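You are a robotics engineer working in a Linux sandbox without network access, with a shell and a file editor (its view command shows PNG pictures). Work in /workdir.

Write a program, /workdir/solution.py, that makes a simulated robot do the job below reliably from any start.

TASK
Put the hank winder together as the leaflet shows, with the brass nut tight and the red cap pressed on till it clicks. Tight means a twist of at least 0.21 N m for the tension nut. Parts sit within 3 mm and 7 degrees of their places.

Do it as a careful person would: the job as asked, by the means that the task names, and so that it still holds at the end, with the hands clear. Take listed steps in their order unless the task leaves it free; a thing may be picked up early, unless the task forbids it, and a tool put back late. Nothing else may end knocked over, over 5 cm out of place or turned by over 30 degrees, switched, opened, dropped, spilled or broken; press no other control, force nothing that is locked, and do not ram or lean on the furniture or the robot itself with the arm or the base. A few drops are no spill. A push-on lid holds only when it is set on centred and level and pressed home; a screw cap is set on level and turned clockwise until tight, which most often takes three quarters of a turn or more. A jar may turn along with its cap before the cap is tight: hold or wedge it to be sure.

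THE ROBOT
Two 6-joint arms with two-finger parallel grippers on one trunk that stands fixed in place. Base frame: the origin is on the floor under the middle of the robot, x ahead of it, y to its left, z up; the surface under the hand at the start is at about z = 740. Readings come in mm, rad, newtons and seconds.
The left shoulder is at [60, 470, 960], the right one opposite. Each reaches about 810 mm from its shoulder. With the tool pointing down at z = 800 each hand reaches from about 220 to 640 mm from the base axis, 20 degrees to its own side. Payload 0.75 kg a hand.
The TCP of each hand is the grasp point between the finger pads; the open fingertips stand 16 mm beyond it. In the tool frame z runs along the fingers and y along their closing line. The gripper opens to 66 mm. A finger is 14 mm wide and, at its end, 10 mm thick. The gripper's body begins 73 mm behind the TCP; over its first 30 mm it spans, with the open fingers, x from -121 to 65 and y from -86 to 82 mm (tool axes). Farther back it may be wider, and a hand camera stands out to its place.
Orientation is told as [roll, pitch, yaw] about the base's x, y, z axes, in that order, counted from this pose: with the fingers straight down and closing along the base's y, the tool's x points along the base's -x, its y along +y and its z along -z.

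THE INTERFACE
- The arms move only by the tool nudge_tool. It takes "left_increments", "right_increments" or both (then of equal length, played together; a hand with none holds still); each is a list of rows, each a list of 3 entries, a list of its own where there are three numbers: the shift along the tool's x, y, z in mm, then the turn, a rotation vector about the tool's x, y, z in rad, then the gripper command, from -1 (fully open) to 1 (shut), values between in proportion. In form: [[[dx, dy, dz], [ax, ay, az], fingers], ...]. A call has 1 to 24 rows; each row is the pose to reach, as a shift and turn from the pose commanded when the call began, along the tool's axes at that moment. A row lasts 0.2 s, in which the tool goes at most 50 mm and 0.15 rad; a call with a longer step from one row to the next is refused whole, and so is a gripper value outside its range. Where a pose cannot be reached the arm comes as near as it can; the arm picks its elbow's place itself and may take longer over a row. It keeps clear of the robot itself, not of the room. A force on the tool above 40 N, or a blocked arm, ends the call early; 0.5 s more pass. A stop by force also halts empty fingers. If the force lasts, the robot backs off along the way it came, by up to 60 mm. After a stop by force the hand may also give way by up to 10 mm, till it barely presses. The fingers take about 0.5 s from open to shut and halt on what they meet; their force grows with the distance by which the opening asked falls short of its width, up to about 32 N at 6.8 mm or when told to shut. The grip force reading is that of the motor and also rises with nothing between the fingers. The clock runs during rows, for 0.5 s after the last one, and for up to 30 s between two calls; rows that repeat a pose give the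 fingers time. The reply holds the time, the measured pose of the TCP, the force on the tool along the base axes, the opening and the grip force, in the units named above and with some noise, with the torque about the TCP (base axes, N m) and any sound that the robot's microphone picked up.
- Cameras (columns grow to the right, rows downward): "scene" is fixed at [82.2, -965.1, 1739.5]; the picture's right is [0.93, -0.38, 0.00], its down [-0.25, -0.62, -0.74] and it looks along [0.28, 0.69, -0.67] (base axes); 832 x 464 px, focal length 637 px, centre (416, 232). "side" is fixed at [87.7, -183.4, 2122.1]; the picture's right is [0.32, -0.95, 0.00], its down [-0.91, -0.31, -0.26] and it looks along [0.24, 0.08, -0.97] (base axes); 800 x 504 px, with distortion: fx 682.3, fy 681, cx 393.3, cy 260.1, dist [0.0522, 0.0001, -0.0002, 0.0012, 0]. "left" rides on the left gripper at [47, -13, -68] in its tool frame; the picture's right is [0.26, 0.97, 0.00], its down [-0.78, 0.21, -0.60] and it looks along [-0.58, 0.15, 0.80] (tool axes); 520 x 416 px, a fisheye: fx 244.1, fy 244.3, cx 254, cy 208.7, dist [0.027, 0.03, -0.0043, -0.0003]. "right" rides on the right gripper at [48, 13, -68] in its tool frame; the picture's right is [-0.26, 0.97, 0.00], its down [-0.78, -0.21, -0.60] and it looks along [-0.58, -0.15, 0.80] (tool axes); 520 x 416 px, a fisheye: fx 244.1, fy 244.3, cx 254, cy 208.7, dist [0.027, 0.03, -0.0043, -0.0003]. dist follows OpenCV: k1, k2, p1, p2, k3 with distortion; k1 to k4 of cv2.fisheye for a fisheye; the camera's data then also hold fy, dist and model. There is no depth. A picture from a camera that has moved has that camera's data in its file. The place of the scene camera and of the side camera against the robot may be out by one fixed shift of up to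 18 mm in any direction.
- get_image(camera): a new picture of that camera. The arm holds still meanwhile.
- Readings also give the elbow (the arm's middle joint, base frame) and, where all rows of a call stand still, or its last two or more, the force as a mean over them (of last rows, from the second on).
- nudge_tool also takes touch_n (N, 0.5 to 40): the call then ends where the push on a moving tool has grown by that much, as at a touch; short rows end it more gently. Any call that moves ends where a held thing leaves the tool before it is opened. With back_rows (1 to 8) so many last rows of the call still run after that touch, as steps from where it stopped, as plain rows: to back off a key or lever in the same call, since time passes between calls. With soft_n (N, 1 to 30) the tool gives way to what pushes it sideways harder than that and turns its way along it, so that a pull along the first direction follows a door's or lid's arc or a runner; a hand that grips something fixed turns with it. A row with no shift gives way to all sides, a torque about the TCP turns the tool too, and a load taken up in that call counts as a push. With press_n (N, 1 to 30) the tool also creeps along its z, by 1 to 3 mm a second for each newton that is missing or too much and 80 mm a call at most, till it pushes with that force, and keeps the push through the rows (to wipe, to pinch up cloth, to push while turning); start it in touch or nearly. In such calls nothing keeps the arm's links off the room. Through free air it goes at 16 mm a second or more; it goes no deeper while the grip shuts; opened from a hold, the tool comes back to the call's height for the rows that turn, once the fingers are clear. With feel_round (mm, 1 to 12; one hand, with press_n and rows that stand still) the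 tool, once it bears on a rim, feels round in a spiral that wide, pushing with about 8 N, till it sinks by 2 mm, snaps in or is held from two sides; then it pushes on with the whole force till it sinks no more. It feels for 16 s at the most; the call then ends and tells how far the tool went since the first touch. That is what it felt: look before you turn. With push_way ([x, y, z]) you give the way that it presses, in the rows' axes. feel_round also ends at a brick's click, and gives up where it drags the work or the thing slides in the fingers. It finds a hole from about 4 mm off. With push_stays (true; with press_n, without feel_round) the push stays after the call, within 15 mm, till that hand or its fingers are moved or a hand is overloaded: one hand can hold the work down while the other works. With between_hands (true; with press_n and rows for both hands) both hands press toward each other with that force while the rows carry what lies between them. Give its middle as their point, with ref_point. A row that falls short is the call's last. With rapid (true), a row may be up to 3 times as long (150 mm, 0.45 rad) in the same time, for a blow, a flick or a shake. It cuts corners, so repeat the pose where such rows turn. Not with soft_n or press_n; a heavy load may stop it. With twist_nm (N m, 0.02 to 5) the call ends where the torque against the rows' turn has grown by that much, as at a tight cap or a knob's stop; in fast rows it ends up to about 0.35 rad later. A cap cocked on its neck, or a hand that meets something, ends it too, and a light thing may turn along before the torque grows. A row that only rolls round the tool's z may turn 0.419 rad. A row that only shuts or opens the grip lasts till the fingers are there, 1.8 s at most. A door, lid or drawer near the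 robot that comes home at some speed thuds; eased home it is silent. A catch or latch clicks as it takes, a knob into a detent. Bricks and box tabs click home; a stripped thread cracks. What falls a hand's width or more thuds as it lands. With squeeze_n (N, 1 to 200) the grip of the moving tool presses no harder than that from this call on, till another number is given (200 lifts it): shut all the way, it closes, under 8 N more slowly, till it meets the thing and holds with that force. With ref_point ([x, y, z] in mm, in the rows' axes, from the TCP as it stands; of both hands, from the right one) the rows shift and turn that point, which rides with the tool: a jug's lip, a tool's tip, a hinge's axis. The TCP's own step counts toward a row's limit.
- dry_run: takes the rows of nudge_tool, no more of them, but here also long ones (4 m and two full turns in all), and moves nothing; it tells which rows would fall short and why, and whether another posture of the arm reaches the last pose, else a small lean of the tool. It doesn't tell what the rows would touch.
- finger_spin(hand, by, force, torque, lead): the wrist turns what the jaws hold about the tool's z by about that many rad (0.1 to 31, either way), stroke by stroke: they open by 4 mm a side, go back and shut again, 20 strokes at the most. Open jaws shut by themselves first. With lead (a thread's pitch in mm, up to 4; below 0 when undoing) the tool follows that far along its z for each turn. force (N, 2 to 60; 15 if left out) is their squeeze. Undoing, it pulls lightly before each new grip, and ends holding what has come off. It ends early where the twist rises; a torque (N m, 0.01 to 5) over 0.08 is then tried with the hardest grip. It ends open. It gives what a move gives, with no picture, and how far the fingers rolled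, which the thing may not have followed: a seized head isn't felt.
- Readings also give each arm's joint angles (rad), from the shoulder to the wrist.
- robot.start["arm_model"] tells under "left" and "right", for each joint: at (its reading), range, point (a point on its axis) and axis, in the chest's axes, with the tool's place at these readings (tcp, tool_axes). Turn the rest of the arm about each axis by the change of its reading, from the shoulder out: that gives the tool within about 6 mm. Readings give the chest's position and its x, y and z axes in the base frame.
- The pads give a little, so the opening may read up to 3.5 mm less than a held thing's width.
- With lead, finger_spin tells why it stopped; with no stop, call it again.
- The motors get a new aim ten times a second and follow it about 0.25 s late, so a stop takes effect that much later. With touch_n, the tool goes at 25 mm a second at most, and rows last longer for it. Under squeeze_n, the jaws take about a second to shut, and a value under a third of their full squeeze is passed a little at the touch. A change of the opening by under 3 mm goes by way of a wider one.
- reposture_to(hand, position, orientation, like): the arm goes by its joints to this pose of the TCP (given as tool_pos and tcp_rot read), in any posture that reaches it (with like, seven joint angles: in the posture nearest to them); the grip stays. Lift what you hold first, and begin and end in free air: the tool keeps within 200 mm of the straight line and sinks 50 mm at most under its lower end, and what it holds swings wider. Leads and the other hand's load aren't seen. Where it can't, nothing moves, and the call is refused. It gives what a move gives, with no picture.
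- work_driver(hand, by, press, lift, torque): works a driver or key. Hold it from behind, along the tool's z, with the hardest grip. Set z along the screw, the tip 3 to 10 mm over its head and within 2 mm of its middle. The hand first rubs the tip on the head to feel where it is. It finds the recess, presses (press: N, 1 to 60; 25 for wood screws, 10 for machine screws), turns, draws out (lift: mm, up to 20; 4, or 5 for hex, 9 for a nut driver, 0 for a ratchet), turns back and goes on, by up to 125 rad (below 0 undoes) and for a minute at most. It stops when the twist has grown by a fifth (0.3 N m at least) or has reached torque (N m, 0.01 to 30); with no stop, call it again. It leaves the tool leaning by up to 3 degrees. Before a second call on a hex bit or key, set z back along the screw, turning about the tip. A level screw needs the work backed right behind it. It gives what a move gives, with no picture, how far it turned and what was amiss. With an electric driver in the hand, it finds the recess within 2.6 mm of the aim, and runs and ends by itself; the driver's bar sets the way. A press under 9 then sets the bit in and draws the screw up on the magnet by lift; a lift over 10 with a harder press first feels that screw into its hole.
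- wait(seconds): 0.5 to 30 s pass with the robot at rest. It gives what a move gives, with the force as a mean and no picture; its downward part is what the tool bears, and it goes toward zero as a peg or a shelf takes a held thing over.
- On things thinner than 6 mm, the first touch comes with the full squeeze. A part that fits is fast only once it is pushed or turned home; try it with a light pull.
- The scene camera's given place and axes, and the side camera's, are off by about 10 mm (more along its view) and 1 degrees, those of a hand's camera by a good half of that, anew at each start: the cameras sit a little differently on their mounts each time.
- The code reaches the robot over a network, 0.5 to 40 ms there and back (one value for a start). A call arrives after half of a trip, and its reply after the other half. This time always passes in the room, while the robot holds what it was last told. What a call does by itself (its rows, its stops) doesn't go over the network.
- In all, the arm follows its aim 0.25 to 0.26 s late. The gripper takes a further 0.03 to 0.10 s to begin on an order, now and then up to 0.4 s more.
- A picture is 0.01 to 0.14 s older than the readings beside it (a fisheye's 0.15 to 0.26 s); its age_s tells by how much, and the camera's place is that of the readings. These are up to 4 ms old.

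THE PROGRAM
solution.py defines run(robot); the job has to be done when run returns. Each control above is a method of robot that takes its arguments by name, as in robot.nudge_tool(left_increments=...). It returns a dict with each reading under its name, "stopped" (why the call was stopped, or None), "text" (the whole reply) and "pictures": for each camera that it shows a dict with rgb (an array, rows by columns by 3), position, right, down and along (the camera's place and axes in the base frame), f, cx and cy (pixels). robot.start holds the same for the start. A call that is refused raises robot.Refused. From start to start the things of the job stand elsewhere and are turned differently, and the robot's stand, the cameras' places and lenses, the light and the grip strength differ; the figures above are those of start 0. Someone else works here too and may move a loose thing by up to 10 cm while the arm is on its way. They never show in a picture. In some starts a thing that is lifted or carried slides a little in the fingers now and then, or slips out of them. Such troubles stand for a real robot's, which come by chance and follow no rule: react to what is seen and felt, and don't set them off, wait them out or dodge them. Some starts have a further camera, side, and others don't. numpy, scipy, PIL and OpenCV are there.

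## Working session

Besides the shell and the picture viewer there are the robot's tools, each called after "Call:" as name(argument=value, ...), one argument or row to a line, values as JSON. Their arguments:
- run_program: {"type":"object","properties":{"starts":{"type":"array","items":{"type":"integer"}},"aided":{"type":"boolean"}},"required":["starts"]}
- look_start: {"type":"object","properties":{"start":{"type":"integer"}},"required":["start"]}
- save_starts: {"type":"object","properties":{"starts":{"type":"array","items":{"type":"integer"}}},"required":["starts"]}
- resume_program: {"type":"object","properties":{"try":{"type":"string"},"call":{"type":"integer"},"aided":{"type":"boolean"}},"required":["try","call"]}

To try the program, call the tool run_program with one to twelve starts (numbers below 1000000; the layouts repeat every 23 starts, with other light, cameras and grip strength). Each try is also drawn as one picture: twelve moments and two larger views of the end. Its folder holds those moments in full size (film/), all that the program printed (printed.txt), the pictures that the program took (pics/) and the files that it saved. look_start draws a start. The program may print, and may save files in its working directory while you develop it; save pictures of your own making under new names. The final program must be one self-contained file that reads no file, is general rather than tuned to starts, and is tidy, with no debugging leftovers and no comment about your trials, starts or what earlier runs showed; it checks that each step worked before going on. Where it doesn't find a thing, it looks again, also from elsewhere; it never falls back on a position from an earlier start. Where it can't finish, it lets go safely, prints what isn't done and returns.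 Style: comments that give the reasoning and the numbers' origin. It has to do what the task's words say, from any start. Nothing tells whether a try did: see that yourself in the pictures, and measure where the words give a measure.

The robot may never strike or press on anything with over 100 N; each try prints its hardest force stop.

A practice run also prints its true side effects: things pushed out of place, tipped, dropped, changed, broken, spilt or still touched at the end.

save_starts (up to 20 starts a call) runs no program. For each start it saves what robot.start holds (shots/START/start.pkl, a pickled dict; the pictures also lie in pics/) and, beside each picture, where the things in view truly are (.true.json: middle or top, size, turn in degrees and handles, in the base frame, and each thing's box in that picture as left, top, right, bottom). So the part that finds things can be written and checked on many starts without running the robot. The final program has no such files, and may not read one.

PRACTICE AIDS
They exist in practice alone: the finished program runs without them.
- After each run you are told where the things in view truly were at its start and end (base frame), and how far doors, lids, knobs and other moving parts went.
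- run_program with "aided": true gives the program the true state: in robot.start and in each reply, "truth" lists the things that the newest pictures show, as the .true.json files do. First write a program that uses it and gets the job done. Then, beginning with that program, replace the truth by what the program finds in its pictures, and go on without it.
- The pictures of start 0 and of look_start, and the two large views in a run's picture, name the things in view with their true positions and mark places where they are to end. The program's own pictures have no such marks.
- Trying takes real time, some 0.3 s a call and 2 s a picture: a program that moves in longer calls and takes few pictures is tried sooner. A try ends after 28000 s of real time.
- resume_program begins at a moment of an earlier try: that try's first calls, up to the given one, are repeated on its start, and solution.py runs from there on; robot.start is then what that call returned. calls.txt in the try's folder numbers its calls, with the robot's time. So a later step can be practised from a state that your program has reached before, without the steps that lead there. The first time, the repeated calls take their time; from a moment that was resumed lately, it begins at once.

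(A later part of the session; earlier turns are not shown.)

```bash
cd /workdir && cat src/f_plan.py src/g_worker.py
```

```text
# ------------------------------------------------------------------------------------------------ planning a move

# Where to take hold: x and z on the part, its width there, azimuth of the closing line, cost. The lower the hold,
# the more of the pads is on the part; but the fingertips, 4.5 mm lower still, are to stay 2 mm clear of the board,
# or they jerk it as they shut. The winding arm is taken by an end only to bring it nearer.
HOLDS = {
    WASHER: [(0, 6.5, 42, 0, 0), (0, 8.5, 42, 0, 0.4), (0, 10.5, 42, 0, 1.2)],
    SPOOL: [(0, 20, 56, 0, 0), (0, 28, 56, 0, 0.2), (0, 35, 56, 0, 0.8)],
    CONE: [(0, 6.8, 36, 0, 0), (0, 8, 36, 0, 0.6), (0, 9.2, 36, 0, 2)],
    NUT: [(0, 11, 32, 0, 0), (0, 13, 32, 0, 0.2), (0, 16, 32, 0, 1)],
    GUIDE: [(0, z, width, azimuth, cost) for z, cost in ((30, 0), (38, 0.2), (46, 0.8))
            for width, azimuth in ((12, 0), (18, 90))],
    BUSH: [(0, 13, 26, 0, 0), (0, 18, 26, 0, 0.2), (0, 23, 26, 0, 0.8)],
    ARM: [(0, 7, 28, 0, 0), (0, 11, 28, 0, 0.4)] + [(x, z, 28, 0, abs(x) / 50 + cost) for x in (-65, -35, 35, 65)
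                                                    for z, cost in ((9, 0), (12, 1.5))],
    CAP: [(0, 7.5, 22, 0, 0), (0, 10, 22, 0, 0.3), (0, 13, 22, 0, 1)],
    PEG: [(0, 23, 16, 0, 0), (0, 30, 16, 0, 0.6), (0, 40, 16, 0, 1), (0, 50, 16, 0, 1.3)],
}
TUMBLE = 130  # how far a part may bounce and roll if it is dropped from above the others; from 30 mm, a third of that


def way_out(T):
    """The direction nearest to upward that keeps the fingers in their planes."""
    closing = T[..., :3, 1]
    return unit(Z - closing * closing[..., 2:])


class Grasp:
    """A way to hold a part. lean: between the tool's axis and the part's, about the closing line."""

    def __init__(self, shape, hold, lean):
        x, z, self.width, azimuth, cost = hold
        self.tool = at((x, 0, z)) @ about(Z, azimuth * DEG) @ about(Y, lean) @ POINTING_DOWN @ at(-BITE)
        self.lean, self.fits = lean, x == 0 and abs(lean) < 56 * DEG
        self.opening = min(OPEN, (2 * shape.radius if shape.round else self.width) + 14)  # 7 mm clear on either side
        self.cost = cost + 1.8 * min(abs(lean), np.pi - abs(lean)) ** 2


class Space:
    """Tells how good tool poses are, among all things but the part to be moved."""

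    def __init__(self, room, part):
        others = room.heights(without=part)
        self.tight, self.wide = others.widened(2), others.widened(8)
        self.body = room.heights().widened(4)
        pegs = [apply(peg.pose, PEG.solid) for peg in room.loose(besides=part) if peg.shape is PEG]
        self.pegs = Heights().plus(*pegs).widened(8)  # a standing one topples at the lightest touch
        # As a last resort a fingertip may come down on the table or the board; the soft arm gives way.
        self.last_resort = Heights(self.tight.z - 4 * (self.tight.z <= BOARD_TOP))

    def costs(self, hand, tools, opening, rise=60, picking=False, near=False):
        """Infinite where the gripper would touch, or where the pose or the one rise above it is out of reach.

        near: a pose that takes little moving is preferred.
        """
        costs = np.full(len(tools), np.inf)
        index = np.nonzero(axis_of(tools)[:, 2] < -np.cos(63 * DEG))[0]
        for up in (0, rise):
            index = index[room_to_limits(hand.joints_for(at(up * Z) @ tools[index])) > 0]
        fingers, ground = gripper_fingers(opening), self.last_resort if picking else self.tight
        for back in (0, 25) if picking else (0,):
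            index = index[ground.gap(at(back * way_out(tools[index])) @ tools[index], fingers) > 1]
        index = index[(self.body if picking else self.wide).gap(tools[index], BODY) > 2]
        q, raised = (hand.joints_for(at(up * Z) @ tools[index]) for up in (0, rise))
        under_tips = self.tight.gap(tools[index], fingers[fingers[:, 2] > 0])
        costs[index] = (0.8 * (self.wide.gap(tools[index], fingers[::3]) < 0) + (under_tips < 1) * (4.5 - under_tips)
                        + 0.5 * (self.wide.gap(tools[index], BODY[::5]) < 15)
                        + 1.5 * (self.pegs.gap(tools[index], fingers[::2]) < 0)
                        + 1.5 * abs(tools[index, 2, 1]) + 0.4 * (1 + axis_of(tools[index])[:, 2])
                        + 7 * np.maximum(STRETCHED - np.minimum(q, raised)[:, 2], 0)
                        + 2 * np.maximum(0.55 - q[:, 4], 0)  # a nearly straight wrist is singular too
                        + 0.15 * q[:, 3] ** 2 + 0.03 * q[:, 5] ** 2 + 0.8 * near * np.minimum(norm(q - hand.q), 0.8))
        return costs


class Seat:
    """Where a part is to be let go, as poses that will all do, and how far above that it meets its spindle or hole."""

    def __init__(self, poses, depth=0.0):
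        self.poses, self.pose, self.depth, self.final = poses, poses[0], depth, depth > 0


class Move:
    """A part picked with a hand at a tool pose and taken to a seat."""

    def __init__(self, cost=np.inf, hand=None, grasp=None, tool=None, seat=None):
        self.cost, self.hand, self.grasp, self.tool, self.seat = cost, hand, grasp, tool, seat


class Planner:
    """Chooses how to get a part to its seat: at once, or by way of a free spot."""

    RELAY = 2.0  # the cost of setting a part down on the way

    def __init__(self, room, hands, part, seat):
        self.room, self.hands, self.part, self.shape, self.seat = room, hands, part, part.shape, seat
        self.space = Space(room, part)
        leans = np.arange(-180, 180, 5) * DEG
        self.grasps = [[Grasp(self.shape, hold, lean) for lean in leans] for hold in HOLDS[self.shape]]
        self.upright = [[grasp for grasp in row[::2] if grasp.fits] for row in self.grasps[:2]]
        self.known = {}

    def fitting_cost(self, hand, grasp):
        """Of putting the part in its seat with this grasp."""
        if grasp.fits and (hand, grasp) not in self.known:
            costs = self.space.costs(hand, self.seat.poses @ grasp.tool, grasp.opening, self.seat.depth + 25)
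            reach = norm((place_of(self.seat.pose) - SHOULDER[hand.side])[:2])
            # A stretched arm is the less exact, and a leaning camera sees little of the base and of the part's tilt:
            # beyond about 25 degrees a relay is the better way.
            self.known[hand, grasp] = costs.min() + max(reach - 620, 0) / 40 + min(10 * grasp.lean ** 2, 5)
        return self.known.get((hand, grasp), np.inf)

    def picks(self, T, grasps, near=None, aside=0):
        """For each hand and grasp, the best way to pick the part up from pose T.

        aside: along the closing line, so that one finger comes down that much closer to the part.
        """
        shape = self.shape
        if shape.round:  # so that one of the spins has the closing line level
            T = frame(Z + 1e-3 * X, axis_of(T), place_of(T))
        poses = np.concatenate([side @ spins(shape) for side in ([T, flipped(shape, T)] if shape.reversible else [T])])
        variants = [(poses, 0)]
        if shape is ARM:  # it rolls into line with the pads as they close, which lets the tool lean across it
            variants += [(poses @ at(shape.middle) @ about(X, skew * DEG) @ at(-shape.middle), 0.07 * abs(skew))
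                         for skew in (5, -5, 10, -10, 14, -14)]
        elif abs(T[2, 2]) < 0.7:  # a thin part on its side leaves little room under its axis
            variants.append((at(2.5 * Z) @ poses, 0.6))
        extra = np.repeat([cost for _, cost in variants], len(poses))
        poses = np.concatenate([poses for poses, _ in variants])
        moves = []
        for hand in self.hands:
            for row in grasps:
                tools = poses @ np.array([grasp.tool for grasp in row])[:, None] @ at(aside * Y)
                costs = self.space.costs(hand, tools.reshape(-1, 4, 4), row[0].opening, picking=True, near=hand is near)
                costs = costs.reshape(len(row), -1) + extra + 0.7 * (near not in (None, hand))
                for failed in self.part.failed:  # what has not worked gives way to something else
                    costs += (norm(place_of(tools - failed)) < 12) & (norm(norm((tools - failed)[..., :3, :3])) < 0.45)
                moves += [Move(cost.min() + grasp.cost, hand, grasp, tool[cost.argmin()])
                          for grasp, cost, tool in zip(row, costs, tools) if cost.min() < np.inf]
        return sorted(moves, key=lambda move: move.cost)

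    def direct(self, picks):
        best = Move()
        for move in picks:
            cost = move.cost + self.fitting_cost(move.hand, move.grasp) if move.cost < best.cost else np.inf
            if cost < best.cost:
                best = Move(cost, move.hand, move.grasp, move.tool, self.seat)
        return best

    def free_spots(self, away_from, lying):
        """Flat, roomy spots on or beside the board, as well within both arms' reach as may be; each with a cost.

        A part on its side may roll, and so may a peg once it topples. If it drops off the board's edge it gathers
        speed enough to leave the table, so it is kept well away from both edges. The long winding arm tumbles
        farthest if it is dropped, so it is kept well away from the table's edge too.
        """
        board, base = place_of(self.room.board), place_of(self.room.base)
        # The winding arm fits only into some gaps and only some ways round, so more spots are tried for it.
        reach, count, apart = (26, 24, 20) if self.shape is ARM else (self.shape.radius + 8, 4, 40)
        spots = grid(board[0] + np.arange(-165, 100, 8), np.arange(base[1], board[1] + 130, 8), [0])
        heights = self.space.tight
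        spots[:, 2] = heights.under(spots)
        flat = heights.widened(reach).under(spots) - heights.widened(0.6 * reach, cv2.erode).under(spots) < 1
        spots = spots[flat & (spots[:, 2] < BOARD_TOP + 1) & (spots[:, 0] > self.room.near_edge + 55)]
        for place in away_from:
            spots = spots[norm(spots[:, :2] - place[:2]) > 120]
        on_board = (BOARD.half - abs(apply(inv(self.room.board), spots)[:, :2])).min(1)
        leeway = np.minimum(np.where(on_board > 0, on_board, np.inf), spots[:, 0] - self.room.near_edge - 50)
        leeway -= self.shape.height / 2
        risks = (lying or self.shape is PEG) * np.maximum(20 - leeway, 0) / 20 + np.where(lying & (leeway < 5), 4, 0)
        risks += (self.shape is ARM) * np.maximum(self.room.near_edge + TUMBLE - spots[:, 0], 0) / 20
        right, left = (norm((spots - SHOULDER[side])[:, :2]) for side in ("right", "left"))
        costs = risks + np.maximum(right - 560, 0) / 40 + np.maximum(left - 560, 0) / 80
        for margin in (12, 25, 45):
            costs += np.minimum((heights.widened(reach + margin).under(spots) - spots[:, 2]) / 30, 0.5)
        chosen = []
        for k in np.argsort(costs):
            if len(chosen) < count and all(norm(spots[k] - spots[j]) > apart for j in chosen):
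                chosen.append(k)
        return zip(spots[chosen], risks[chosen])

    def set_down(self, spot, tilt, grasp):
        """The part's poses, all round, resting on spot with its axis tilted about the closing line."""
        T = about(grasp.tool[:3, 1], tilt) @ at(-self.shape.middle)
        return at(spot - Z * apply(T, self.shape.solid)[:, 2].min()) @ about(Z, np.arange(0, 360, 15) * DEG) @ T

    def onward_cost(self, T):
        """Of the move that follows once the part rests at T, if there is room for it.

        A further relay counts about 6, and 9 if the part could not even be stood upright from there.
        """
        heading = [] if self.shape.round else np.r_[T[:2, 0] ** 2, T[0, 0] * T[1, 0]]  # the same after half a turn
        key = tuple(np.r_[place_of(T), axis_of(T), heading].round(2))
            self.known[key] = np.inf
            if self.space.wide.gap(T[None], self.shape.solid[::7]) > -1:
                picks = self.picks(T, self.upright[:1 if self.shape is ARM else 2])
                further = np.inf if self.shape is ARM else min([9] + [5.5 + 0.3 * move.cost for move in picks])
                self.known[key] = min(self.direct(picks).cost, further)

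    def relay(self, picks, best, away_from):
        """Set the part down upright, or so nearly that it falls upright; failing that, on its side."""
        # A peg stands on its thin pin only if set down straight; the squat parts right themselves from 25 degrees.
        slack = () if self.shape in (PEG, GUIDE, ARM) else (8, -8, 16, -16, 24, -24)
        upright = [(tilt, 0.06 * abs(tilt)) for tilt in (0, *slack)]
        lying = [(tilt, 3 + 0.03 * (abs(tilt) - 90)) for tilt in (90, -90, 105, -105)]
        places = [(spot, risk, upright) for spot, risk in self.free_spots(away_from, False)]
        if self.shape is not ARM:
            places += [(spot, risk, lying) for spot, risk in self.free_spots(away_from, True)]
        for spot, risk, tilts in places:
            for move in picks:
                for tilt, penalty in tilts:
                    cost = move.cost + self.RELAY + risk + penalty
                    tool = move.grasp.tool
                    if cost < best.cost and axis_of(about(tool[:3, 1], tilt * DEG) @ tool)[2] < -0.49:
                        poses = self.set_down(spot, tilt * DEG, move.grasp)
                        rests = self.set_down(spot, round(tilt / 90) * 90 * DEG, move.grasp)
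                        costs = cost + self.space.costs(move.hand, poses @ tool, move.grasp.opening)
                        costs += [self.onward_cost(T) if c < best.cost else np.inf for T, c in zip(rests, costs)]
                        if costs.min() < best.cost:
                            seat = Seat(poses[costs < costs.min() + 0.6])
                            best = Move(costs.min(), move.hand, move.grasp, move.tool, seat)
        return best

    def pull(self):
        """The best way to drag the winding arm, about along its length, to where it can be picked up; or None."""
        best, solid = Move(), apply(self.part.pose, ARM.solid)
        core = apply(self.part.pose, ARM.middle + 0.7 * (ARM.solid[::7] - ARM.middle) / (0.7, 1, 1))  # it may brush by
        azimuth, lean, roll = grid(np.arange(0, 360, 15), (0, 15, 25, 35, 45), (0, 180)).T * DEG
        # The lower edge of the 14 mm wide fingertips is set on the leading end, and the other end trails.
        tips = at(np.outer(7 * np.sin(lean), Z)) @ about(Z, azimuth) @ about(Y, lean) @ about(Z, roll) @ POINTING_DOWN
        for sign, turn in grid((1, -1), (0, 3, -3, 6, -6, 12, -12)):
            head, tail = apply(self.part.pose, ARM.middle + np.outer((60 * sign, -80 * sign), X))
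            tools = at(np.r_[head[:2], solid[norm((solid - head)[:, :2]) < 10, 2].max()]) @ tips @ at(-TIPS)
            costs = np.array([self.space.costs(hand, tools, 0) for hand in self.hands])
            for length in range(0, 201, 20):
                shift = at(tail) @ about(Z, turn * DEG) @ at(length * unit((head - tail) * (1, 1, 0)) - tail)
                if self.space.tight.gap(shift[None], core)[0] < 0 or not self.room.on_table(apply(shift, core)).all():
                    break
                costs = np.maximum(costs, [self.space.costs(hand, shift @ tools, 0) for hand in self.hands])
                if length > 0 and costs.min() < best.cost:
                    T, (hand, k) = shift @ self.part.pose, np.unravel_index(costs.argmin(), costs.shape)
                    cost = costs.min() + min([np.inf] + [move.cost for move in self.picks(T, self.grasps)])
                    if cost < best.cost:
                        best = Move(cost, self.hands[hand], None, tools[k], Seat(T[None]))
        return best if best.hand else None

    def plan(self, near=None, away_from=()):
        """The first move of the best way to the seat, or else to a spot away_from some places; or None."""
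        for aside in (0, 4, -4):
            picks = self.picks(self.part.pose, self.grasps, near, aside)
            best = Move() if away_from else self.direct(picks)
            if picks and best.cost > self.RELAY + picks[0].cost:
                best = self.relay(picks, best, away_from)
            if best.hand:
                return best
        return None
# ------------------------------------------------------------------------------------------------ moving and looking

# From this height a hand camera takes in a whole plate. The spots for the board are counted sideways from the base.
LOOKOUT_HEIGHT = 1045
BASE_LOOKOUTS = np.array([(400, -120), (400, -250), (340, -80), (480, -200), (420, -400), (340, -180)])
BOARD_LOOKOUTS = np.array([(380, 440), (330, 430), (420, 500), (350, 520), (300, 390), (450, 470)])


class Worker:
    """Moves the hands about the room without touching anything, and looks at things."""

    def __init__(self, robot):
        self.calibration, self.sounds = Calibration(), []
        self.hands = [Hand(robot, side, self.calibration, self.sounds) for side in ("right", "left")]
        self.right, self.left = self.hands
        self.room = Room(self.calibration)
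        self.swept = []  # the pictures of the last sweep

    def rest_pose(self, hand):
        """Above the arm's own foot, clear of the table and of the other arm."""
        return at(SHOULDER[hand.side] + (220, 0, 70)) @ POINTING_DOWN

    def rest(self, hand):
        if norm(place_of(hand.tool) - place_of(self.rest_pose(hand))) > 60:
            self.cross(hand, self.rest_pose(hand))

    def travel(self, hand, goal):
        self.rest(self.left if hand is self.right else self.right)
        self.cross(hand, goal)

    def bulk(self, hand):
        """Points on the gripper and on its load, in tool axes."""
        load = [apply(hand.load.pose, hand.load.part.shape.solid[::9])] if hand.load else []
        return np.vstack([BODY, gripper_fingers(round(max(hand.opening, hand.width))), *load])

    def cross(self, hand, goal):
        """Go up as far as needed, across and down to goal."""
        heights, points = self.room.heights().widened(10), self.bulk(hand)
        pace = 22 if hand.load else 26
        for _ in range(3):
            # Rising at the rim of its reach, the arm draws in rather than stretch any more.
            start, elbow = hand.tool, min(STRETCHED, hand.q[2], hand.joints_for(goal)[2])
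            if norm(place_of(goal - start)[:2]) > 80:  # a tall part may have been moved into the way
                heights = Heights(np.maximum(heights.z, TALLEST))
            for rise, drop in sorted(grid(*[(0, 15, 30, 50, 75, 100, 140, 200)] * 2), key=sum):
                over, above = at(rise * Z) @ start, at(drop * Z) @ goal
                if heights.gap(np.array([over, above]), points).min() > 10:
                    path = hand.line(above, pace, over, elbow)
                    if heights.gap(hand.tool_at(path), points).min() > 10:
                        break
            else:
                raise Trouble("no free way")
            path = [*(hand.line(over, pace, None, elbow) if rise else []), *path,
                    *(hand.line(goal, pace, above, elbow) if drop else [])]
            if hand.play(path + path[-1:]):
                return
            hand.go(at(25 * Z) @ hand.tool, 10)
            pace = 14
        raise Trouble("the way is blocked")

    def look(self, hand, calibrating=False):
        view = hand.look()
        self.calibration.add(view, 45 if calibrating else 16)
        if calibrating:
            self.calibration.refine(view)
        return view

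    def find_plate(self, plate, hand, spots):
        """Find a plate afresh from high up. All four edges have to lock, since a finger's outline may pass for one."""
        calibration = self.calibration
        for x, y in spots:
            self.travel(hand, at((x, y, LOOKOUT_HEIGHT)) @ POINTING_DOWN)
            view, before = hand.look(), (calibration.state.copy(), calibration.information)
            calibration.guess(plate, view)
            calibration.add(view, 45, (plate,))
            if view.locks(plate).all():
                return view
            calibration.state, calibration.information = before
        raise Trouble(f"the {'base' if plate is BASE else 'parts board'} is not to be seen")

    def follow_base(self):
        """Find the base again from high up, first near where it was."""
        calibration = self.calibration
        for x, y in BASE_LOOKOUTS[:2]:
            self.travel(self.right, at((x, y, LOOKOUT_HEIGHT)) @ POINTING_DOWN)
            view, before = self.right.look(), (calibration.state.copy(), calibration.information)
            calibration.loosen(BASE, 15)
            calibration.loosen(BOARD, 3)
            calibration.add(view, 45)
            if view.fixes(BASE):
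                break
            calibration.state, calibration.information = before
        else:
            self.find_plate(BASE, self.right, BASE_LOOKOUTS[::-1])
        self.room.map_fixtures()

    def look_at_base(self, hand, slid):
        """A picture from just over the base, which may have slid by about so much since the last one."""
        self.calibration.loosen(BASE, slid)
        view = self.look(hand)
        if BASE not in view.edges:
            self.calibration.loosen(BASE, 8)
            self.calibration.add(view, 45)
        self.room.map_fixtures()
        return view

    def check_base(self, hand):
        """A picture after the hand has worked on the base. If that leaves the base's place open, it is found anew."""
        view = self.look_at_base(hand, 2.5)
        if not view.fixes(BASE):
            self.follow_base()
            view.locate()
        return view

    def look_at(self, spot, distance, earlier=(), hands=None, varied=False):
        """Take a picture of spot with the tool distance from it, from another direction than the earlier ones.

        varied: from wrist angles unlike those of the pictures so far, which is what calibration needs.
        """
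        azimuth, lean, roll = grid(np.arange(0, 360, 30), (0, 15, 30, 45), np.arange(0, 360, 30)).T * DEG
        heights = self.room.heights().widened(14)
        for back in (distance, distance + 50, distance + 100):
            poses = at(spot) @ about(Z, azimuth) @ about(Y, -lean) @ about(Z, roll) @ POINTING_DOWN @ at(-back * Z)
            options = []
            for hand in hands or self.hands:
                q = hand.joints_for(poses)
                eyes = apply(poses, np.array([[48.0, 0, -68]]))[:, 0]
                cost = (0.2 * norm(q - hand.q) + 0.5 * lean + 0.5 * np.maximum(abs(q[:, 3]) - 0.9, 0)
                        + 7 * np.maximum(STRETCHED - q[:, 2], 0))
                for view in earlier:
                    cost += 4 * np.maximum(35 * DEG - angle(eyes - spot, view.eye - spot), 0)
                if varied:
                    used = [view.q for view in self.calibration.views if view.hand is hand] + [hand.q]
                    cost -= np.min([norm((q - other) * (1, 1, 1, 1.5, 1.5, 0.6)) for other in used], 0)
                # Until an arm is calibrated, and the parts are found, the hand keeps well above the tallest part.
                usable = (room_to_limits(q) > 0.05) & (place_of(poses)[:, 2] > (870 if varied else 0))
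                options += [(cost[k], hand, poses[k]) for k in np.nonzero(usable)[0]]
            for _, hand, goal in sorted(options, key=lambda option: option[0]):
                if heights.gap(goal[None], np.vstack([BODY, gripper_fingers(OPEN)]))[0] > 18:
                    if hand.opening < OPEN:
                        hand.grip(OPEN)
                    self.travel(hand, goal)
                    return self.look(hand, varied)
        return None

    def sweep(self, varied=False):
        """Pictures of the whole work area, each hand taking the spots on its side."""
        board, base = self.room.board, self.room.base
        plan = [(self.right, base, ((0, -80), (-60, 60), (70, 100))),
                (self.right, board, ((130, -160), (130, -60), (20, -90), (-130, -140), (-110, -30), (0, 0))),
                (self.left, board, ((-130, 150), (0, 160), (130, 160), (140, 50), (110, -60), (0, -40), (-90, -110),
                                    (-120, 40)))]
        views = [self.look_at(apply(plate, np.array([x, y, BOARD_TOP])), 150, self.swept, [hand], varied)
                 for hand, plate, spots in plan for x, y in spots]
        self.swept = [view for view in views if view]
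        return self.swept

    def survey(self):
        """Find the plates from high up, calibrate both arms on them, then find the leaflet and the parts."""
        views = [self.find_plate(BASE, self.right, BASE_LOOKOUTS)]
        views += [self.find_plate(BOARD, self.left, BOARD_LOOKOUTS + (0, self.room.base[1, 3]))]
        for view in views:  # each may show some of the other plate too, which ties the two arms together
            self.calibration.add(view, 45)
            self.calibration.refine(view)
        self.room.map_fixtures()
        views += self.sweep(True)
        for view in views:
            view.locate()
        self.room.leaflet = find_leaflet(views)
        self.room.near_edge, self.room.left_edge = find_table(views, place_of(self.room.board))
        self.room.map_fixtures()
        self.search(self.room.parts, None, views)

    def confirm(self, part, view):
        """Sharpen a part's pose with a new picture. False if that picture does not show it there."""
        shape = part.shape
        for old in part.views:
            old.locate()
        others = [old for old in part.views if angle(old.eye - part.middle, view.eye - part.middle) > 15 * DEG]
        views = [view] + others[:3]
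        spot = np.r_[part.middle[:2], apply(part.pose, shape.solid)[:, 2].min()]
        fit = self.room.fit(shape, views, np.concatenate([[part.pose], resting_poses(shape, spot)]))
        if not Fit(shape, [view], fit.pose[None], (1.5, 1.2), (0.3, 0.3, 0.3, 0.01, 0.01, 0.01)).good:
            return False
        part.pose, part.views = fit.pose, views
        return True

    def look_round(self, spot, distance, count=2, earlier=()):
        """Pictures of spot from several sides."""
        views = []
        for _ in range(count):
            views += filter(None, [self.look_at(spot, distance, [*earlier, *views])])
        return views

    def search(self, parts, spot, views=()):
        """Look for parts in the given pictures or round spot, then everywhere, then closely at whatever is like them.

        Gives all the pictures.
        """
        views, visited = list(views), []
        hints = self.room.find(parts, views) if views else []
        for stage in range(2 if spot is None else 0, 7):
            hints = [hint for hint in hints if all(norm(hint - other) > 40 for other in visited)]
            if all(part.pose is not None for part in parts) or stage > 2 and not hints:
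                break
            if stage < 2:
                views += self.look_round(spot, (130, 190)[stage], 2, views)
            elif stage == 2:
                views += self.sweep()
            else:
                visited.append(hints[0])
                views += self.look_round(hints[0], 110, 3)
            hints = self.room.find(parts, views)
        return views
```

```bash
cd /workdir && sed -n 1,290p src/h_task.py
```

```text
# ------------------------------------------------------------------------------------------------ taking and leaving

class Handler(Worker):
    """Picks loose parts up and sets them down."""

    nut_tight = False

    def seat_of(self, part):
        """Each part rests on the one before it; the pegs go into the winding arm wherever that points."""
        shape, base, arm = part.shape, self.room.base, self.part(ARM)
        if shape is PEG:
            x = PEG_HOLE if part is self.part(PEG) else -PEG_HOLE
            T = arm.pose if arm.fitted else self.seat_of(arm).pose
            return Seat(T @ at((x, 0, ARM.height - PIN_LENGTH)) @ spins(PEG), PIN_LENGTH)
        tip, stack = next((tip, stack) for tip, stack in STACKS if shape in stack)
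        z = BASE_TOP + sum(below.height for below in stack[:stack.index(shape)])
        z += NUT_THREAD if shape is NUT and not self.nut_tight else 0
        return Seat(base @ pose((shape is ARM) * 90 * DEG * Z, (tip[0], tip[1], z)) @ spins(shape), tip[2] - z)

    def part(self, shape):
        return next(part for part in self.room.parts if part.shape is shape)

    def planner(self, part):
        return Planner(self.room, self.hands, part, self.seat_of(part))

    def in_the_way(self, part):
        """The loose part that keeps this one from being moved, and the places that it has to keep away from.

        The others are thought away, nearest first, until there is a way.
        """
        shoulder = min(SHOULDER.values(), key=lambda place: norm(place - part.middle))
        behind = part.middle + 70 * unit((shoulder - part.middle) * (1, 1, 0))
        others = sorted(self.room.loose(besides=part), key=lambda other: norm(other.middle - behind))
        poses = [other.pose for other in others]
        try:
            for other in others:
                other.pose = None
                move = self.planner(part).plan()
                if move:
                    return other, [behind, place_of(move.seat.pose)]
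        finally:
            for other, T in zip(others, poses):
                other.pose = T
        part.lose(part.middle)
        raise Trouble(f"no way to take hold of it at {part.last_seen.round()}")

    def above(self, part, tool, height):
        """The tool pose drawn back until the fingertips are height over the top of the part."""
        top = apply(part.pose, part.shape.solid)[:, 2].max()
        return at(max(top + height - apply(tool, TIPS)[2], height) * way_out(tool)) @ tool

    def lookout(self, part, tool):
        """The tool pose drawn back until the part can be seen whole and the open gripper clears its neighbours."""
        poses = np.array([self.above(part, tool, height) for height in range(24, 90, 6)])
        gaps = self.room.heights().widened(6).gap(poses, np.vstack([BODY, gripper_fingers(OPEN)]))
        return poses[np.minimum(gaps, 5).argmax()]

    def approach(self, part, away_from=()):
        """Bring a hand above the part and look; give the move that takes it from where it is seen to be."""
        move = self.planner(part).plan(None, away_from)
        for _ in range(3):
            if move is None:
                break
            hand, before = move.hand, part.pose
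            self.travel(hand, self.lookout(part, move.tool))
            self.notice(self.look(hand), part)
            # The tool follows the part's middle and tilt, but not the meaningless spin of a round one.
            shift = aligned(part.shape, part.pose, before) @ inv(before)
            move.tool = shift @ move.tool
            cost = Space(self.room, part).costs(hand, move.tool[None], move.grasp.opening, picking=True)
            if norm(turn_of(shift)) < 8 * DEG and cost < np.inf:
                break
            move = self.planner(part).plan(hand, away_from)
        return move

    def notice(self, view, part):
        """Check that the part, and those round it, are still where they were.

        One picture may show little of a part, above all of polished steel, so in doubt it looks from other sides.
        """
        doubted = [other for other in self.room.loose(besides=part) if self.room.gone(other, view)]
        doubted += [] if self.confirm(part, view) else [part]
        for other in doubted:
            other.lose(other.middle)
        if doubted:
            self.search(doubted, doubted[-1].last_seen)
        moved = [other for other in doubted if other.pose is None or norm(other.middle - other.last_seen) > 8]
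        if moved:
            raise Trouble("not where it was: " + ", ".join(other.shape.name for other in moved))

    def straddle(self, part, move):
        """Bring the open fingers down on either side of the part."""
        hand, out = move.hand, way_out(move.tool)
        ready, close = self.above(part, move.tool, 8), at(7 * out) @ move.tool
        if norm(hand.miss(ready, BITE)[:2]) > 12 or angle(hand.tool[:3, 1], ready[:3, 1]) > 10 * DEG:
            self.travel(hand, self.lookout(part, move.tool))
        hand.opening = move.grasp.opening
        hand.go(ready)
        hand.settle(ready, BITE, 1.5)
        if hand.lower(close, BITE, 15, out) < 4:
            hand.steer(at(-2.5 * out) @ close, BITE, True)
        hand.lower(move.tool, BITE, 3, out)
        miss = hand.miss(move.tool, BITE)
        if miss[2] > 4 or norm(miss[:2]) > 4:
            hand.go(self.lookout(part, hand.tool))
            raise Trouble("the fingers are held up")

    def take(self, part, move):
        hand, shape = move.hand, part.shape
        part.failed.append(move.tool)  # until it is lifted
        self.straddle(part, move)
        hand.grip(0, squeeze_n=200)
        self.calibration.loosen(BOARD, 0.7)
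        # The opening reads about 1 mm less than the width held.
        if not move.grasp.width - 4 < hand.width < (2 * shape.radius if shape.round else move.grasp.width) + 2:
            width = hand.width
            hand.grip(min(max(move.grasp.opening, width + 10), OPEN))
            hand.go(self.lookout(part, hand.tool))
            part.lose(part.middle)
            raise Trouble(f"the fingers closed to {width} mm, not to its {move.grasp.width} mm")
        hand.load, part.pose = Load(part, move.grasp, move.tool), None
        hand.go(at(30 * Z) @ hand.tool, 7)  # straight up, out of any cup or holder
        part.failed.clear()
        self.draw_in(hand)

    def draw_in(self, hand):
        """Before a load is raised over the other parts, bring it in from the table's edges, as far as there is room."""
        heights, points, start = self.room.heights().widened(10), self.bulk(hand), hand.tool
        shifts = grid(np.arange(0, 121, 20), np.arange(-120, 61, 20), (0, 15))
        x, y, _ = (apply(start @ hand.load.pose, hand.load.part.shape.middle) + shifts).T
        leeway = np.minimum(x - self.room.near_edge, self.room.left_edge - y)
        for shift in shifts[np.argsort(np.maximum(TUMBLE - leeway, 0) + 0.4 * norm(shifts) + shifts[:, 2])]:
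            if not shift.any():
                return
            q, path = hand.joints_for(at(shift) @ start), hand.line(at(shift) @ start, 12)
            if (room_to_limits(q) > 0 and q[2] > min(STRETCHED, hand.q[2])
                    and heights.gap(hand.tool_at(path), points).min() > 8):
                hand.play([*path, path[-1]])
                return

    def drag(self, part):
        """Draw a part that no grasp reaches nearer, with the shut fingers on it. False if there is no way to."""
        move = self.planner(part).pull()
        if move:
            self.travel(move.hand, self.lookout(part, move.tool))
            self.notice(self.look(move.hand), part)
            move = self.planner(part).pull()
        if move is None:
            return False
        hand, pressed = move.hand, at(-5 * Z) @ move.tool  # with 5 to 10 N; the pads hold better than the table does
        self.travel(hand, self.lookout(part, move.tool))
        hand.grip(0, squeeze_n=10)
        hand.settle(at(8 * Z) @ move.tool, TIPS, 1)
        hand.lower(pressed, TIPS, 3)
        hand.play(hand.line(move.seat.pose @ inv(part.pose) @ pressed, 5, pressed), pressing=True)
        hand.go(at(30 * Z) @ hand.tool)
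        hand.grip(OPEN)
        part.lose(apply(move.seat.pose, part.shape.middle))
        return True

    def measure(self, load, view):
        """A part's pose in the fingers, or None. They centre it and line it up, but it may slide or tilt between them.

        One picture tells depth and tilt poorly, so a pose far from the last one has to fit clearly better.
        """
        def fit(xs, zs, tilts, shift, tilt):
            x, z, tilts = grid(xs, zs, tilts).T
            guesses = at(BITE + np.c_[x, 0 * x, z]) @ about(Y, tilts * DEG) @ at(-BITE) @ load.pose
            return Fit(load.part.shape, [view], view.tool @ guesses, (4, 3, 2, 1.2, 0.8),
                       (shift, 0.5, shift, 0.015, tilt, 0.015), view.tool)

        best = fit((0, 2, -2), (0, 2, -2), [0], 1.5, 0.025)
        if best.quality < 0.6:
            far = fit(range(-14, 15, 7), range(-7, 22, 7), range(-75, 76, 15), 6, 0.3)
            best = far if far.score > 1.25 * max(best.score, 0) + 3 else best
        return aligned(load.part.shape, inv(view.tool) @ best.pose, load.pose) if best.good else None

    def hover(self, hand, seat):
        """Carry the load to above its seat and measure it there. Gives the pose in which it is to be let go."""
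        load = hand.load
        for attempt in range(4):
            tools = at(3 * Z) @ seat.poses @ load.tool
            costs = Space(self.room, load.part).costs(hand, tools, load.opening, seat.depth + 20, near=True)
            if costs.min() == np.inf:
                raise Trouble("as it lies in the fingers, it cannot be put there")
            before, choice = load.pose, costs.argmin()
            self.travel(hand, at((seat.depth + 20) * Z) @ tools[choice])
            view = self.look_at_base(hand, 0.7) if seat.final else self.look(hand)
            seen = self.measure(load, view)
            load.pose = before if seen is None else seen
            if seat.final:
                if BASE not in view.edges and attempt == 0:
                    self.follow_base()
                    seen = None
                elif load.part.shape is PEG:
                    self.follow_arm([view])
                seat = self.seat_of(load.part)
            if seen is not None and norm(turn_of(seen @ inv(before))) < 5 * DEG:
                break
        return seat.poses[choice]

    def follow_arm(self, views):
        """The fitted winding arm is free to turn on its spindle. False if the pictures do not show where it points."""
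        arm = self.part(ARM)
        guesses = np.concatenate([[arm.pose], self.seat_of(arm).pose @ about(Z, np.arange(-90, 90, 5) * DEG)])
        fit = Fit(BAR, views, guesses, (4, 3, 2, 1.2, 0.8), (0.3, 0.3, 0.1, 0.001, 0.001, 0.2))
        seen = fit.quality > 0.33 and fit.edges > 15  # by its edges alone, as cap and pegs hide much of its blue
        if seen:
            arm.pose = aligned(ARM, fit.pose, arm.pose)
        for part in self.room.parts:
            if part.shape is PEG and part.fitted:
                part.pose = self.seat_of(part).pose
        return seen

    def let_go(self, hand):
        load, hand.load = hand.load, None
        load.part.pose, load.part.views = hand.tool @ load.pose, []
        hand.grip(load.opening)
        hand.go(self.lookout(load.part, hand.tool), 9)
        hand.grip(OPEN)

    def set_down(self, hand, seat):
        """A part that is pressed on the board drags it along, and standing pegs topple. Heights are good to 1.5 mm,
        so a squat part is let go 2 mm up; only a tall one is taken down till it touches."""
        load = hand.load
        tool, height = self.hover(hand, seat) @ load.tool, -1.5 if load.part.shape in (PEG, GUIDE) else 2
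        hand.go(at(11 * Z) @ tool)
        if hand.lower(at(height * Z) @ tool, BITE, 2.5) + height > 7:
            hand.go(at(30 * Z) @ hand.tool)
            raise Trouble("something lies on the spot where it was to be set down")
        self.let_go(hand)
        self.notice(self.look(hand), load.part)

    def put_aside(self, hand):
        """After trouble: set down what the hand still holds, on a free spot or else where it came from."""
        tried = []
        for last in (False, False, True):
            load = hand.load
            if not hand.holding:
                break
            try:
                move = Move() if last else self.planner(load.part).relay([Move(0, hand, load)], Move(), tried)
                tried += [place_of(move.seat.pose)] if move.seat else []
                self.set_down(hand, move.seat or Seat(load.origin[None]))
            except Trouble as trouble:
                print(f"Setting the {load.part.shape.name} aside: {trouble}.")
        if hand.holding:
            bottom = apply(hand.tool @ hand.load.pose, hand.load.part.shape.solid)[:, 2].min()
            hand.lower(at((TABLE - bottom) * Z) @ hand.tool, BITE, 4)
            self.let_go(hand)
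        if hand.load:  # it has slipped out, somewhere near here
            hand.load.part.lose(np.r_[place_of(hand.tool)[:2], BOARD_TOP])
            hand.load = None
            hand.grip(OPEN)


# ------------------------------------------------------------------------------------------------ the job

# A part goes on if it is within about 1.5 mm. If it does not, it is tapped on these rings, with a picture before each.
TAPS = [np.vstack([0 * X, radius * spokes(count, 0.3 * count)]) for radius, count in ((1.4, 6), (2.8, 9), (4.2, 13))]
STROKE = 2.7  # how far the wrist rolls to either side
NUT_TWIST = 0.21  # N m, as the task asks
ARM_PLAY = 1.3 * DEG  # the pegs are 65 mm out on the winding arm, so this puts them 1.5 mm off their places


class Assembler(Handler):
    def seated(self, part, T):
        """Whether a measured pose is the seat's, as far as a picture tells. A part on its spindle cannot be off
        sideways, and one that has missed it or hangs on its tip is 5 mm or more too high."""
        seat = self.seat_of(part).pose
        error = inv(seat) @ aligned(part.shape, T, seat)
        return norm(error[:2, 3]) < 5.5 and -6 < error[2, 3] < 5 and angle(axis_of(error), Z) < 12 * DEG

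    def enter(self, hand, tool, depth, offsets):
        """Tap until the part sinks over its spindle or into its hole. Gives the tool pose that then has it seated."""
        mouth, probe = place_of(hand.load.pose), min(depth + 2, 9)
        for offset in offsets:
            entry = at(offset + depth * Z) @ tool
            if hand.miss(entry, mouth)[2] < 10:
                hand.go(at(15 * Z) @ entry)
            hand.settle(at(6 * Z) @ entry, mouth, 0.35)
            # The heights are good to about 2 mm, and a chamfer takes up 1 mm more.
            if hand.lower(at(-probe * Z) @ entry, mouth, 2.5) < probe - min(depth - 2.2, 6):
                return at(hand.miss(entry, mouth) * (1, 1, 0) + offset) @ tool
        return None

    def insert(self, hand):
        """Bring the load to its seat, and see that it is there and has not just slid or tilted in the fingers."""
        load = hand.load
        # A tap beside a peg's hole turns the winding arm a little, so there it looks before each one.
```

```bash
cd /workdir && sed -n 290,560p src/h_task.py
```

```text
        # A tap beside a peg's hole turns the winding arm a little, so there it looks before each one.
        for offsets in np.vstack(TAPS[:2])[:, None] if load.part.shape is PEG else TAPS:
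            seat = self.seat_of(load.part)
            target = self.hover(hand, seat)
            tool = self.enter(hand, target @ load.tool, seat.depth, offsets)
            if tool is not None:
                mouth = place_of(load.pose)
                if seat.depth > 25 and hand.lower(at(7 * Z) @ tool, mouth, 12) < 7:
                    hand.steer(at(4 * Z) @ tool, mouth, True)
                hand.lower(tool, mouth, 3)
                if load.part.shape is CAP:
                    self.press(hand, tool, mouth)
                    if self.cap_holds:
                        return
                seen = self.measure(load, self.look_at_base(hand, 1.5))
                load.pose = load.pose if seen is None else seen
                if self.seated(load.part, hand.tool @ load.pose):
                    return
            hand.go(at(15 * Z) @ hand.tool, 5)
            self.calibration.loosen(BASE, 2)
        raise Trouble("it does not go on")

    @property
    def cap_holds(self):
        """It snaps as it goes home, and pops if it comes off again."""
        return [sound for sound in self.sounds if sound in ("snap", "click", "pop")][-1:] in (["snap"], ["click"])

    def press(self, hand, tool, point):
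        """Push harder and harder until the cap is heard; that takes about 10 N, and 14 mm make up to 30 N."""
        for depth in np.arange(2, 15, 2):
            if self.cap_holds or not hand.steer(at(-depth * Z) @ tool, point, True, pressing=True):
                break
        hand.play([hand.q] * 2, pressing=True)

    def press_with_fingertips(self, cap):
        hand = self.right
        tools = self.seat_of(cap).poses @ at(CAP.height * Z) @ POINTING_DOWN @ at(-TIPS)
        tool = tools[Space(self.room, cap).costs(hand, tools, 0).argmin()]
        self.travel(hand, at(30 * Z) @ tool)
        hand.grip(0, squeeze_n=10)
        hand.settle(at(8 * Z) @ tool, TIPS, 1)
        hand.lower(tool, TIPS, 3)
        self.press(hand, tool, TIPS)
        hand.go(at(30 * Z) @ tool)
        hand.grip(OPEN)

    def screw_down(self, nut):
        """Turn the nut clockwise stroke by stroke; it runs freely for some six turns of 1.25 mm."""
        hand, (_, _, width, _, _) = self.right, HOLDS[NUT][0]
        # At this height the fingertips stay 6 mm clear of the cone, and the nut's rim is on the broad part of the pads.
        tools = self.seat_of(nut).poses @ at((17.5 - (not self.nut_tight) * NUT_THREAD) * Z) @ POINTING_DOWN
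        tool = tools[abs(hand.joints_for(tools)[:, 5] + STROKE - 0.2).argmin()]
        self.travel(hand, self.above(nut, tool, 24))
        self.look_at_base(hand, 0.7)
        centre = np.r_[place_of(self.seat_of(nut).pose)[:2], tool[2, 3]]
        hand.opening = width + 14
        free, stiff = [0.05], False  # the twists of free strokes; the wrist's own friction reads as about that much
        for _ in range(20):
            # Once the nut stops, the pads roll along it and take the hand up to 10 mm aside; so it centres anew.
            hand.settle(frame(hand.tool[:3, 0], -Z, centre), 11 * Z, 1.5)
            hand.roll(-STROKE - hand.q[5], 0.4)
            hand.settle(frame(hand.tool[:3, 0], -Z, centre), 11 * Z, 0.7)
            hand.grip(0, squeeze_n=200 if stiff else 9)
            if abs(hand.width - width) > 4:
                break
            if stiff:
                twist = self.tighten(hand) - np.clip(np.median(free), 0, 0.1)
                self.nut_tight, stiff = twist > 1.3 * NUT_TWIST, twist > 0.3 * NUT_TWIST
            else:
                # Under this light grip the pads slip at about 0.15 N m, so the stop on twist may not come.
                stiff = not hand.roll(2 * STROKE, 0.35, twist_nm=0.15) or self.twist(hand) > 0.17
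                free += [] if stiff else [self.twist(hand)]
            if self.nut_tight or hand.width < width - 10:
                break
            hand.grip(width + 14)
        hand.grip(min(hand.width, width) + 14)
        hand.go(self.above(nut, hand.tool, 24), 9)
        hand.grip(OPEN)
        view = self.check_base(hand)
        if self.nut_tight and not self.seen_seated(nut, [view]):
            self.nut_tight = False
            raise Trouble("the nut has jammed before it is down on the cone")

    def twist(self, hand):
        """The clockwise twist that the hand gives, with the wrist's own friction in it."""
        return hand.reading[hand.side + "_torque"][2]

    def tighten(self, hand):
        """Go on in small steps with the full grip, until the twist is well over what is asked, or does not come, or
        the nut begins to leave the pads. Gives the twist; one reading is off by up to 0.1 N m, so five are averaged."""
        twists, width = [0.0] * 5, hand.width
        for step in range(30):
            hand.roll(0.02, 0.03)
            twists.append(self.twist(hand))
            twist = np.mean(twists[-5:])
            if twist > 1.8 * NUT_TWIST or step > 8 and twist < 0.5 * NUT_TWIST or hand.width < width - 1.5:
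                break
        return twist

    def seen_seated(self, part, views):
        """Whether the part is seen in its seat. Before it says no, it looks from two more sides."""
        shape, views = part.shape, list(views)
        for more in (True, True, False):
            if shape is PEG:
                self.follow_arm(views)
            seat = self.seat_of(part).pose
            guesses = np.concatenate([at(height * Z) @ slid(shape, seat) for height in (0, 7, 14)])
            fit = Fit(shape, views, guesses, (4, 3, 2, 1.2), (2, 2, 3, 0.1, 0.1, 0.2))
            if fit.good and self.seated(part, fit.pose):
                return True
            if more:
                views += self.look_round(apply(seat, shape.middle), 90, 1, views)
        return False

    def search_winder(self, part):
        """A part that is nowhere on the table may have come to rest on its spindle or beside it."""
        seat = self.seat_of(part)
        views = self.look_round(place_of(seat.pose) + seat.depth * Z, 120, 3)
        guesses = [at(np.outer(np.arange(0, seat.depth + 8, 7), Z)) @ seat.pose]
        guesses += [resting_poses(part.shape, place_of(seat.pose) + offset) for offset in 18 * spokes(5)]
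        fit = Fit(part.shape, views, np.concatenate(guesses))
        if fit.good and fit.quality > 0.42:
            part.pose, part.views = fit.pose, views

    def locate(self, part):
        """Find a part that is missing. A half hidden one fits only weakly, so the second round asks for less."""
        for least in (SURE, 0):
            views = self.search([part], part.last_seen)
            if part.pose is None:
                self.search_winder(part)
            self.room.find([part], views, least)
        return part.pose is not None

    def fit_on(self, hand):
        part = hand.load.part
        self.insert(hand)
        self.let_go(hand)
        view = self.check_base(hand)
        if not self.seen_seated(part, [view]):
            part.lose(part.middle)
            raise Trouble("it is not seen in its place")
        part.pose, part.fitted = self.seat_of(part).pose, True
        if part.shape is ARM:
            self.follow_arm([view])

    def install(self, part):
        """Find the part, take it, if need be by way of a free spot, and put it on; after trouble, begin again."""
        for _ in range(12):
            try:
                if not self.locate(part):
                    break
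                if self.seated(part, part.pose):
                    part.pose, part.fitted = self.seat_of(part).pose, True
                    return
                moving, move = part, self.approach(part)
                if move is None and part.shape is ARM and self.drag(part):
                    continue
                if move is None:
                    moving, places = self.in_the_way(part)
                    move = self.approach(moving, places)
                if move is None:
                    raise Trouble(f"the {moving.shape.name} is in its way")
                self.take(moving, move)
                if not move.seat.final:
                    self.set_down(move.hand, move.seat)
                    continue
                self.fit_on(move.hand)
                return
            except Trouble as trouble:
                print(f"The {part.shape.name}: {trouble}.")
                for hand in self.hands:
                    self.put_aside(hand)
                self.follow_base()
        else:
            raise Trouble(f"the {part.shape.name} could not be put on")
        raise Trouble(f"the {part.shape.name} could not be found")

    def make_fast(self):
        """Tighten the nut and press the cap home, once they are on; a push on the winding arm can lever the cap off."""
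        for _ in range(3):
            try:
                if self.part(NUT).fitted and not self.nut_tight:
                    self.screw_down(self.part(NUT))
                if self.part(CAP).fitted and not self.cap_holds:
                    self.press_with_fingertips(self.part(CAP))
            except Trouble as trouble:
                print(f"Making the nut and the cap fast: {trouble}.")

    def arm_turn(self):
        """How far the fitted winding arm is turned out of line with the base."""
        seat = self.seat_of(self.part(ARM)).pose
        return turn_of(inv(seat) @ self.part(ARM).pose)[2]

    def straighten(self):
        """Shut the fingers on an end of the winding arm where that should be, which turns it into line.

        The open fingers take in 10 degrees at a time. What one go has missed by, the next one allows for.
        """
        arm, bias = self.part(ARM), 0
        grasps = [[Grasp(ARM, (x, 9, OPEN, 0, 0), lean * DEG) for lean in (0, 15, -15)] for x in (70, -70)]
        for _ in range(12):
            aim = np.clip(0, self.arm_turn() - 10 * DEG, self.arm_turn() + 10 * DEG)
            moves = self.planner(arm).picks(self.seat_of(arm).pose @ about(Z, aim - bias), grasps)
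            if abs(self.arm_turn()) < ARM_PLAY or not moves:
                break
            hand, tool = moves[0].hand, moves[0].tool
            self.travel(hand, self.lookout(arm, tool))
            self.straddle(arm, moves[0])
            hand.settle(tool, BITE, 0.3)
            for force in (12, 20):  # the fingers may halt at the first touch
                hand.grip(0, squeeze_n=force)
            hand.grip(OPEN)
            hand.go(at(75 * Z) @ tool)
            if not self.follow_arm([self.check_base(hand)]):
                break
            bias += 0.6 * np.clip(self.arm_turn() - aim, -2 * DEG, 2 * DEG) * (aim == 0)

    def inspect(self):
        """Look at the whole winder from two sides and put right what has shifted. False if it has to look again."""
        self.calibration.loosen(BASE, 2)
        views = self.look_round(apply(self.room.base, np.array([0, -10, 800.0])), 130)
        self.room.map_fixtures()
        arm_seen = self.follow_arm(views)
        # The nut and the cap keep the parts under them in place.
        outermost = [part for part in self.room.parts if part.shape in (GUIDE, CAP, PEG)]
        missing = [part for part in outermost if not self.seen_seated(part, views)]
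        for part in missing:
            part.lose(part.middle)
        if missing or not arm_seen:
            return False
        if abs(self.arm_turn()) > ARM_PLAY + 0.3 * DEG:  # two looks differ by about that much
            self.straighten()
            return False
        return True

    def assemble(self):
        self.survey()
        for _ in range(4):
            for part in self.room.parts:
                if not part.fitted:
                    self.install(part)
                    self.make_fast()
            if self.inspect():
                break
            self.make_fast()
        else:
            raise Trouble("the last check of the winder keeps failing")
        if not self.nut_tight or not self.cap_holds:
            raise Trouble("the cap has not clicked" if self.nut_tight else "the nut has not come tight")


def run(robot):
    job = Assembler(robot)
    try:
        job.assemble()
        print("The winder is put together.")
    except Trouble as trouble:
        missing = [part.shape.name for part in job.room.parts if not part.fitted]
        print(f"Not done: {trouble}. Not on the winder: {', '.join(missing) or 'nothing'}.")
    for hand in job.hands:
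        try:
            job.put_aside(hand)
            job.rest(hand)
        except Trouble as trouble:
            print(f"The {hand.side} hand is not back at rest: {trouble}.")
```

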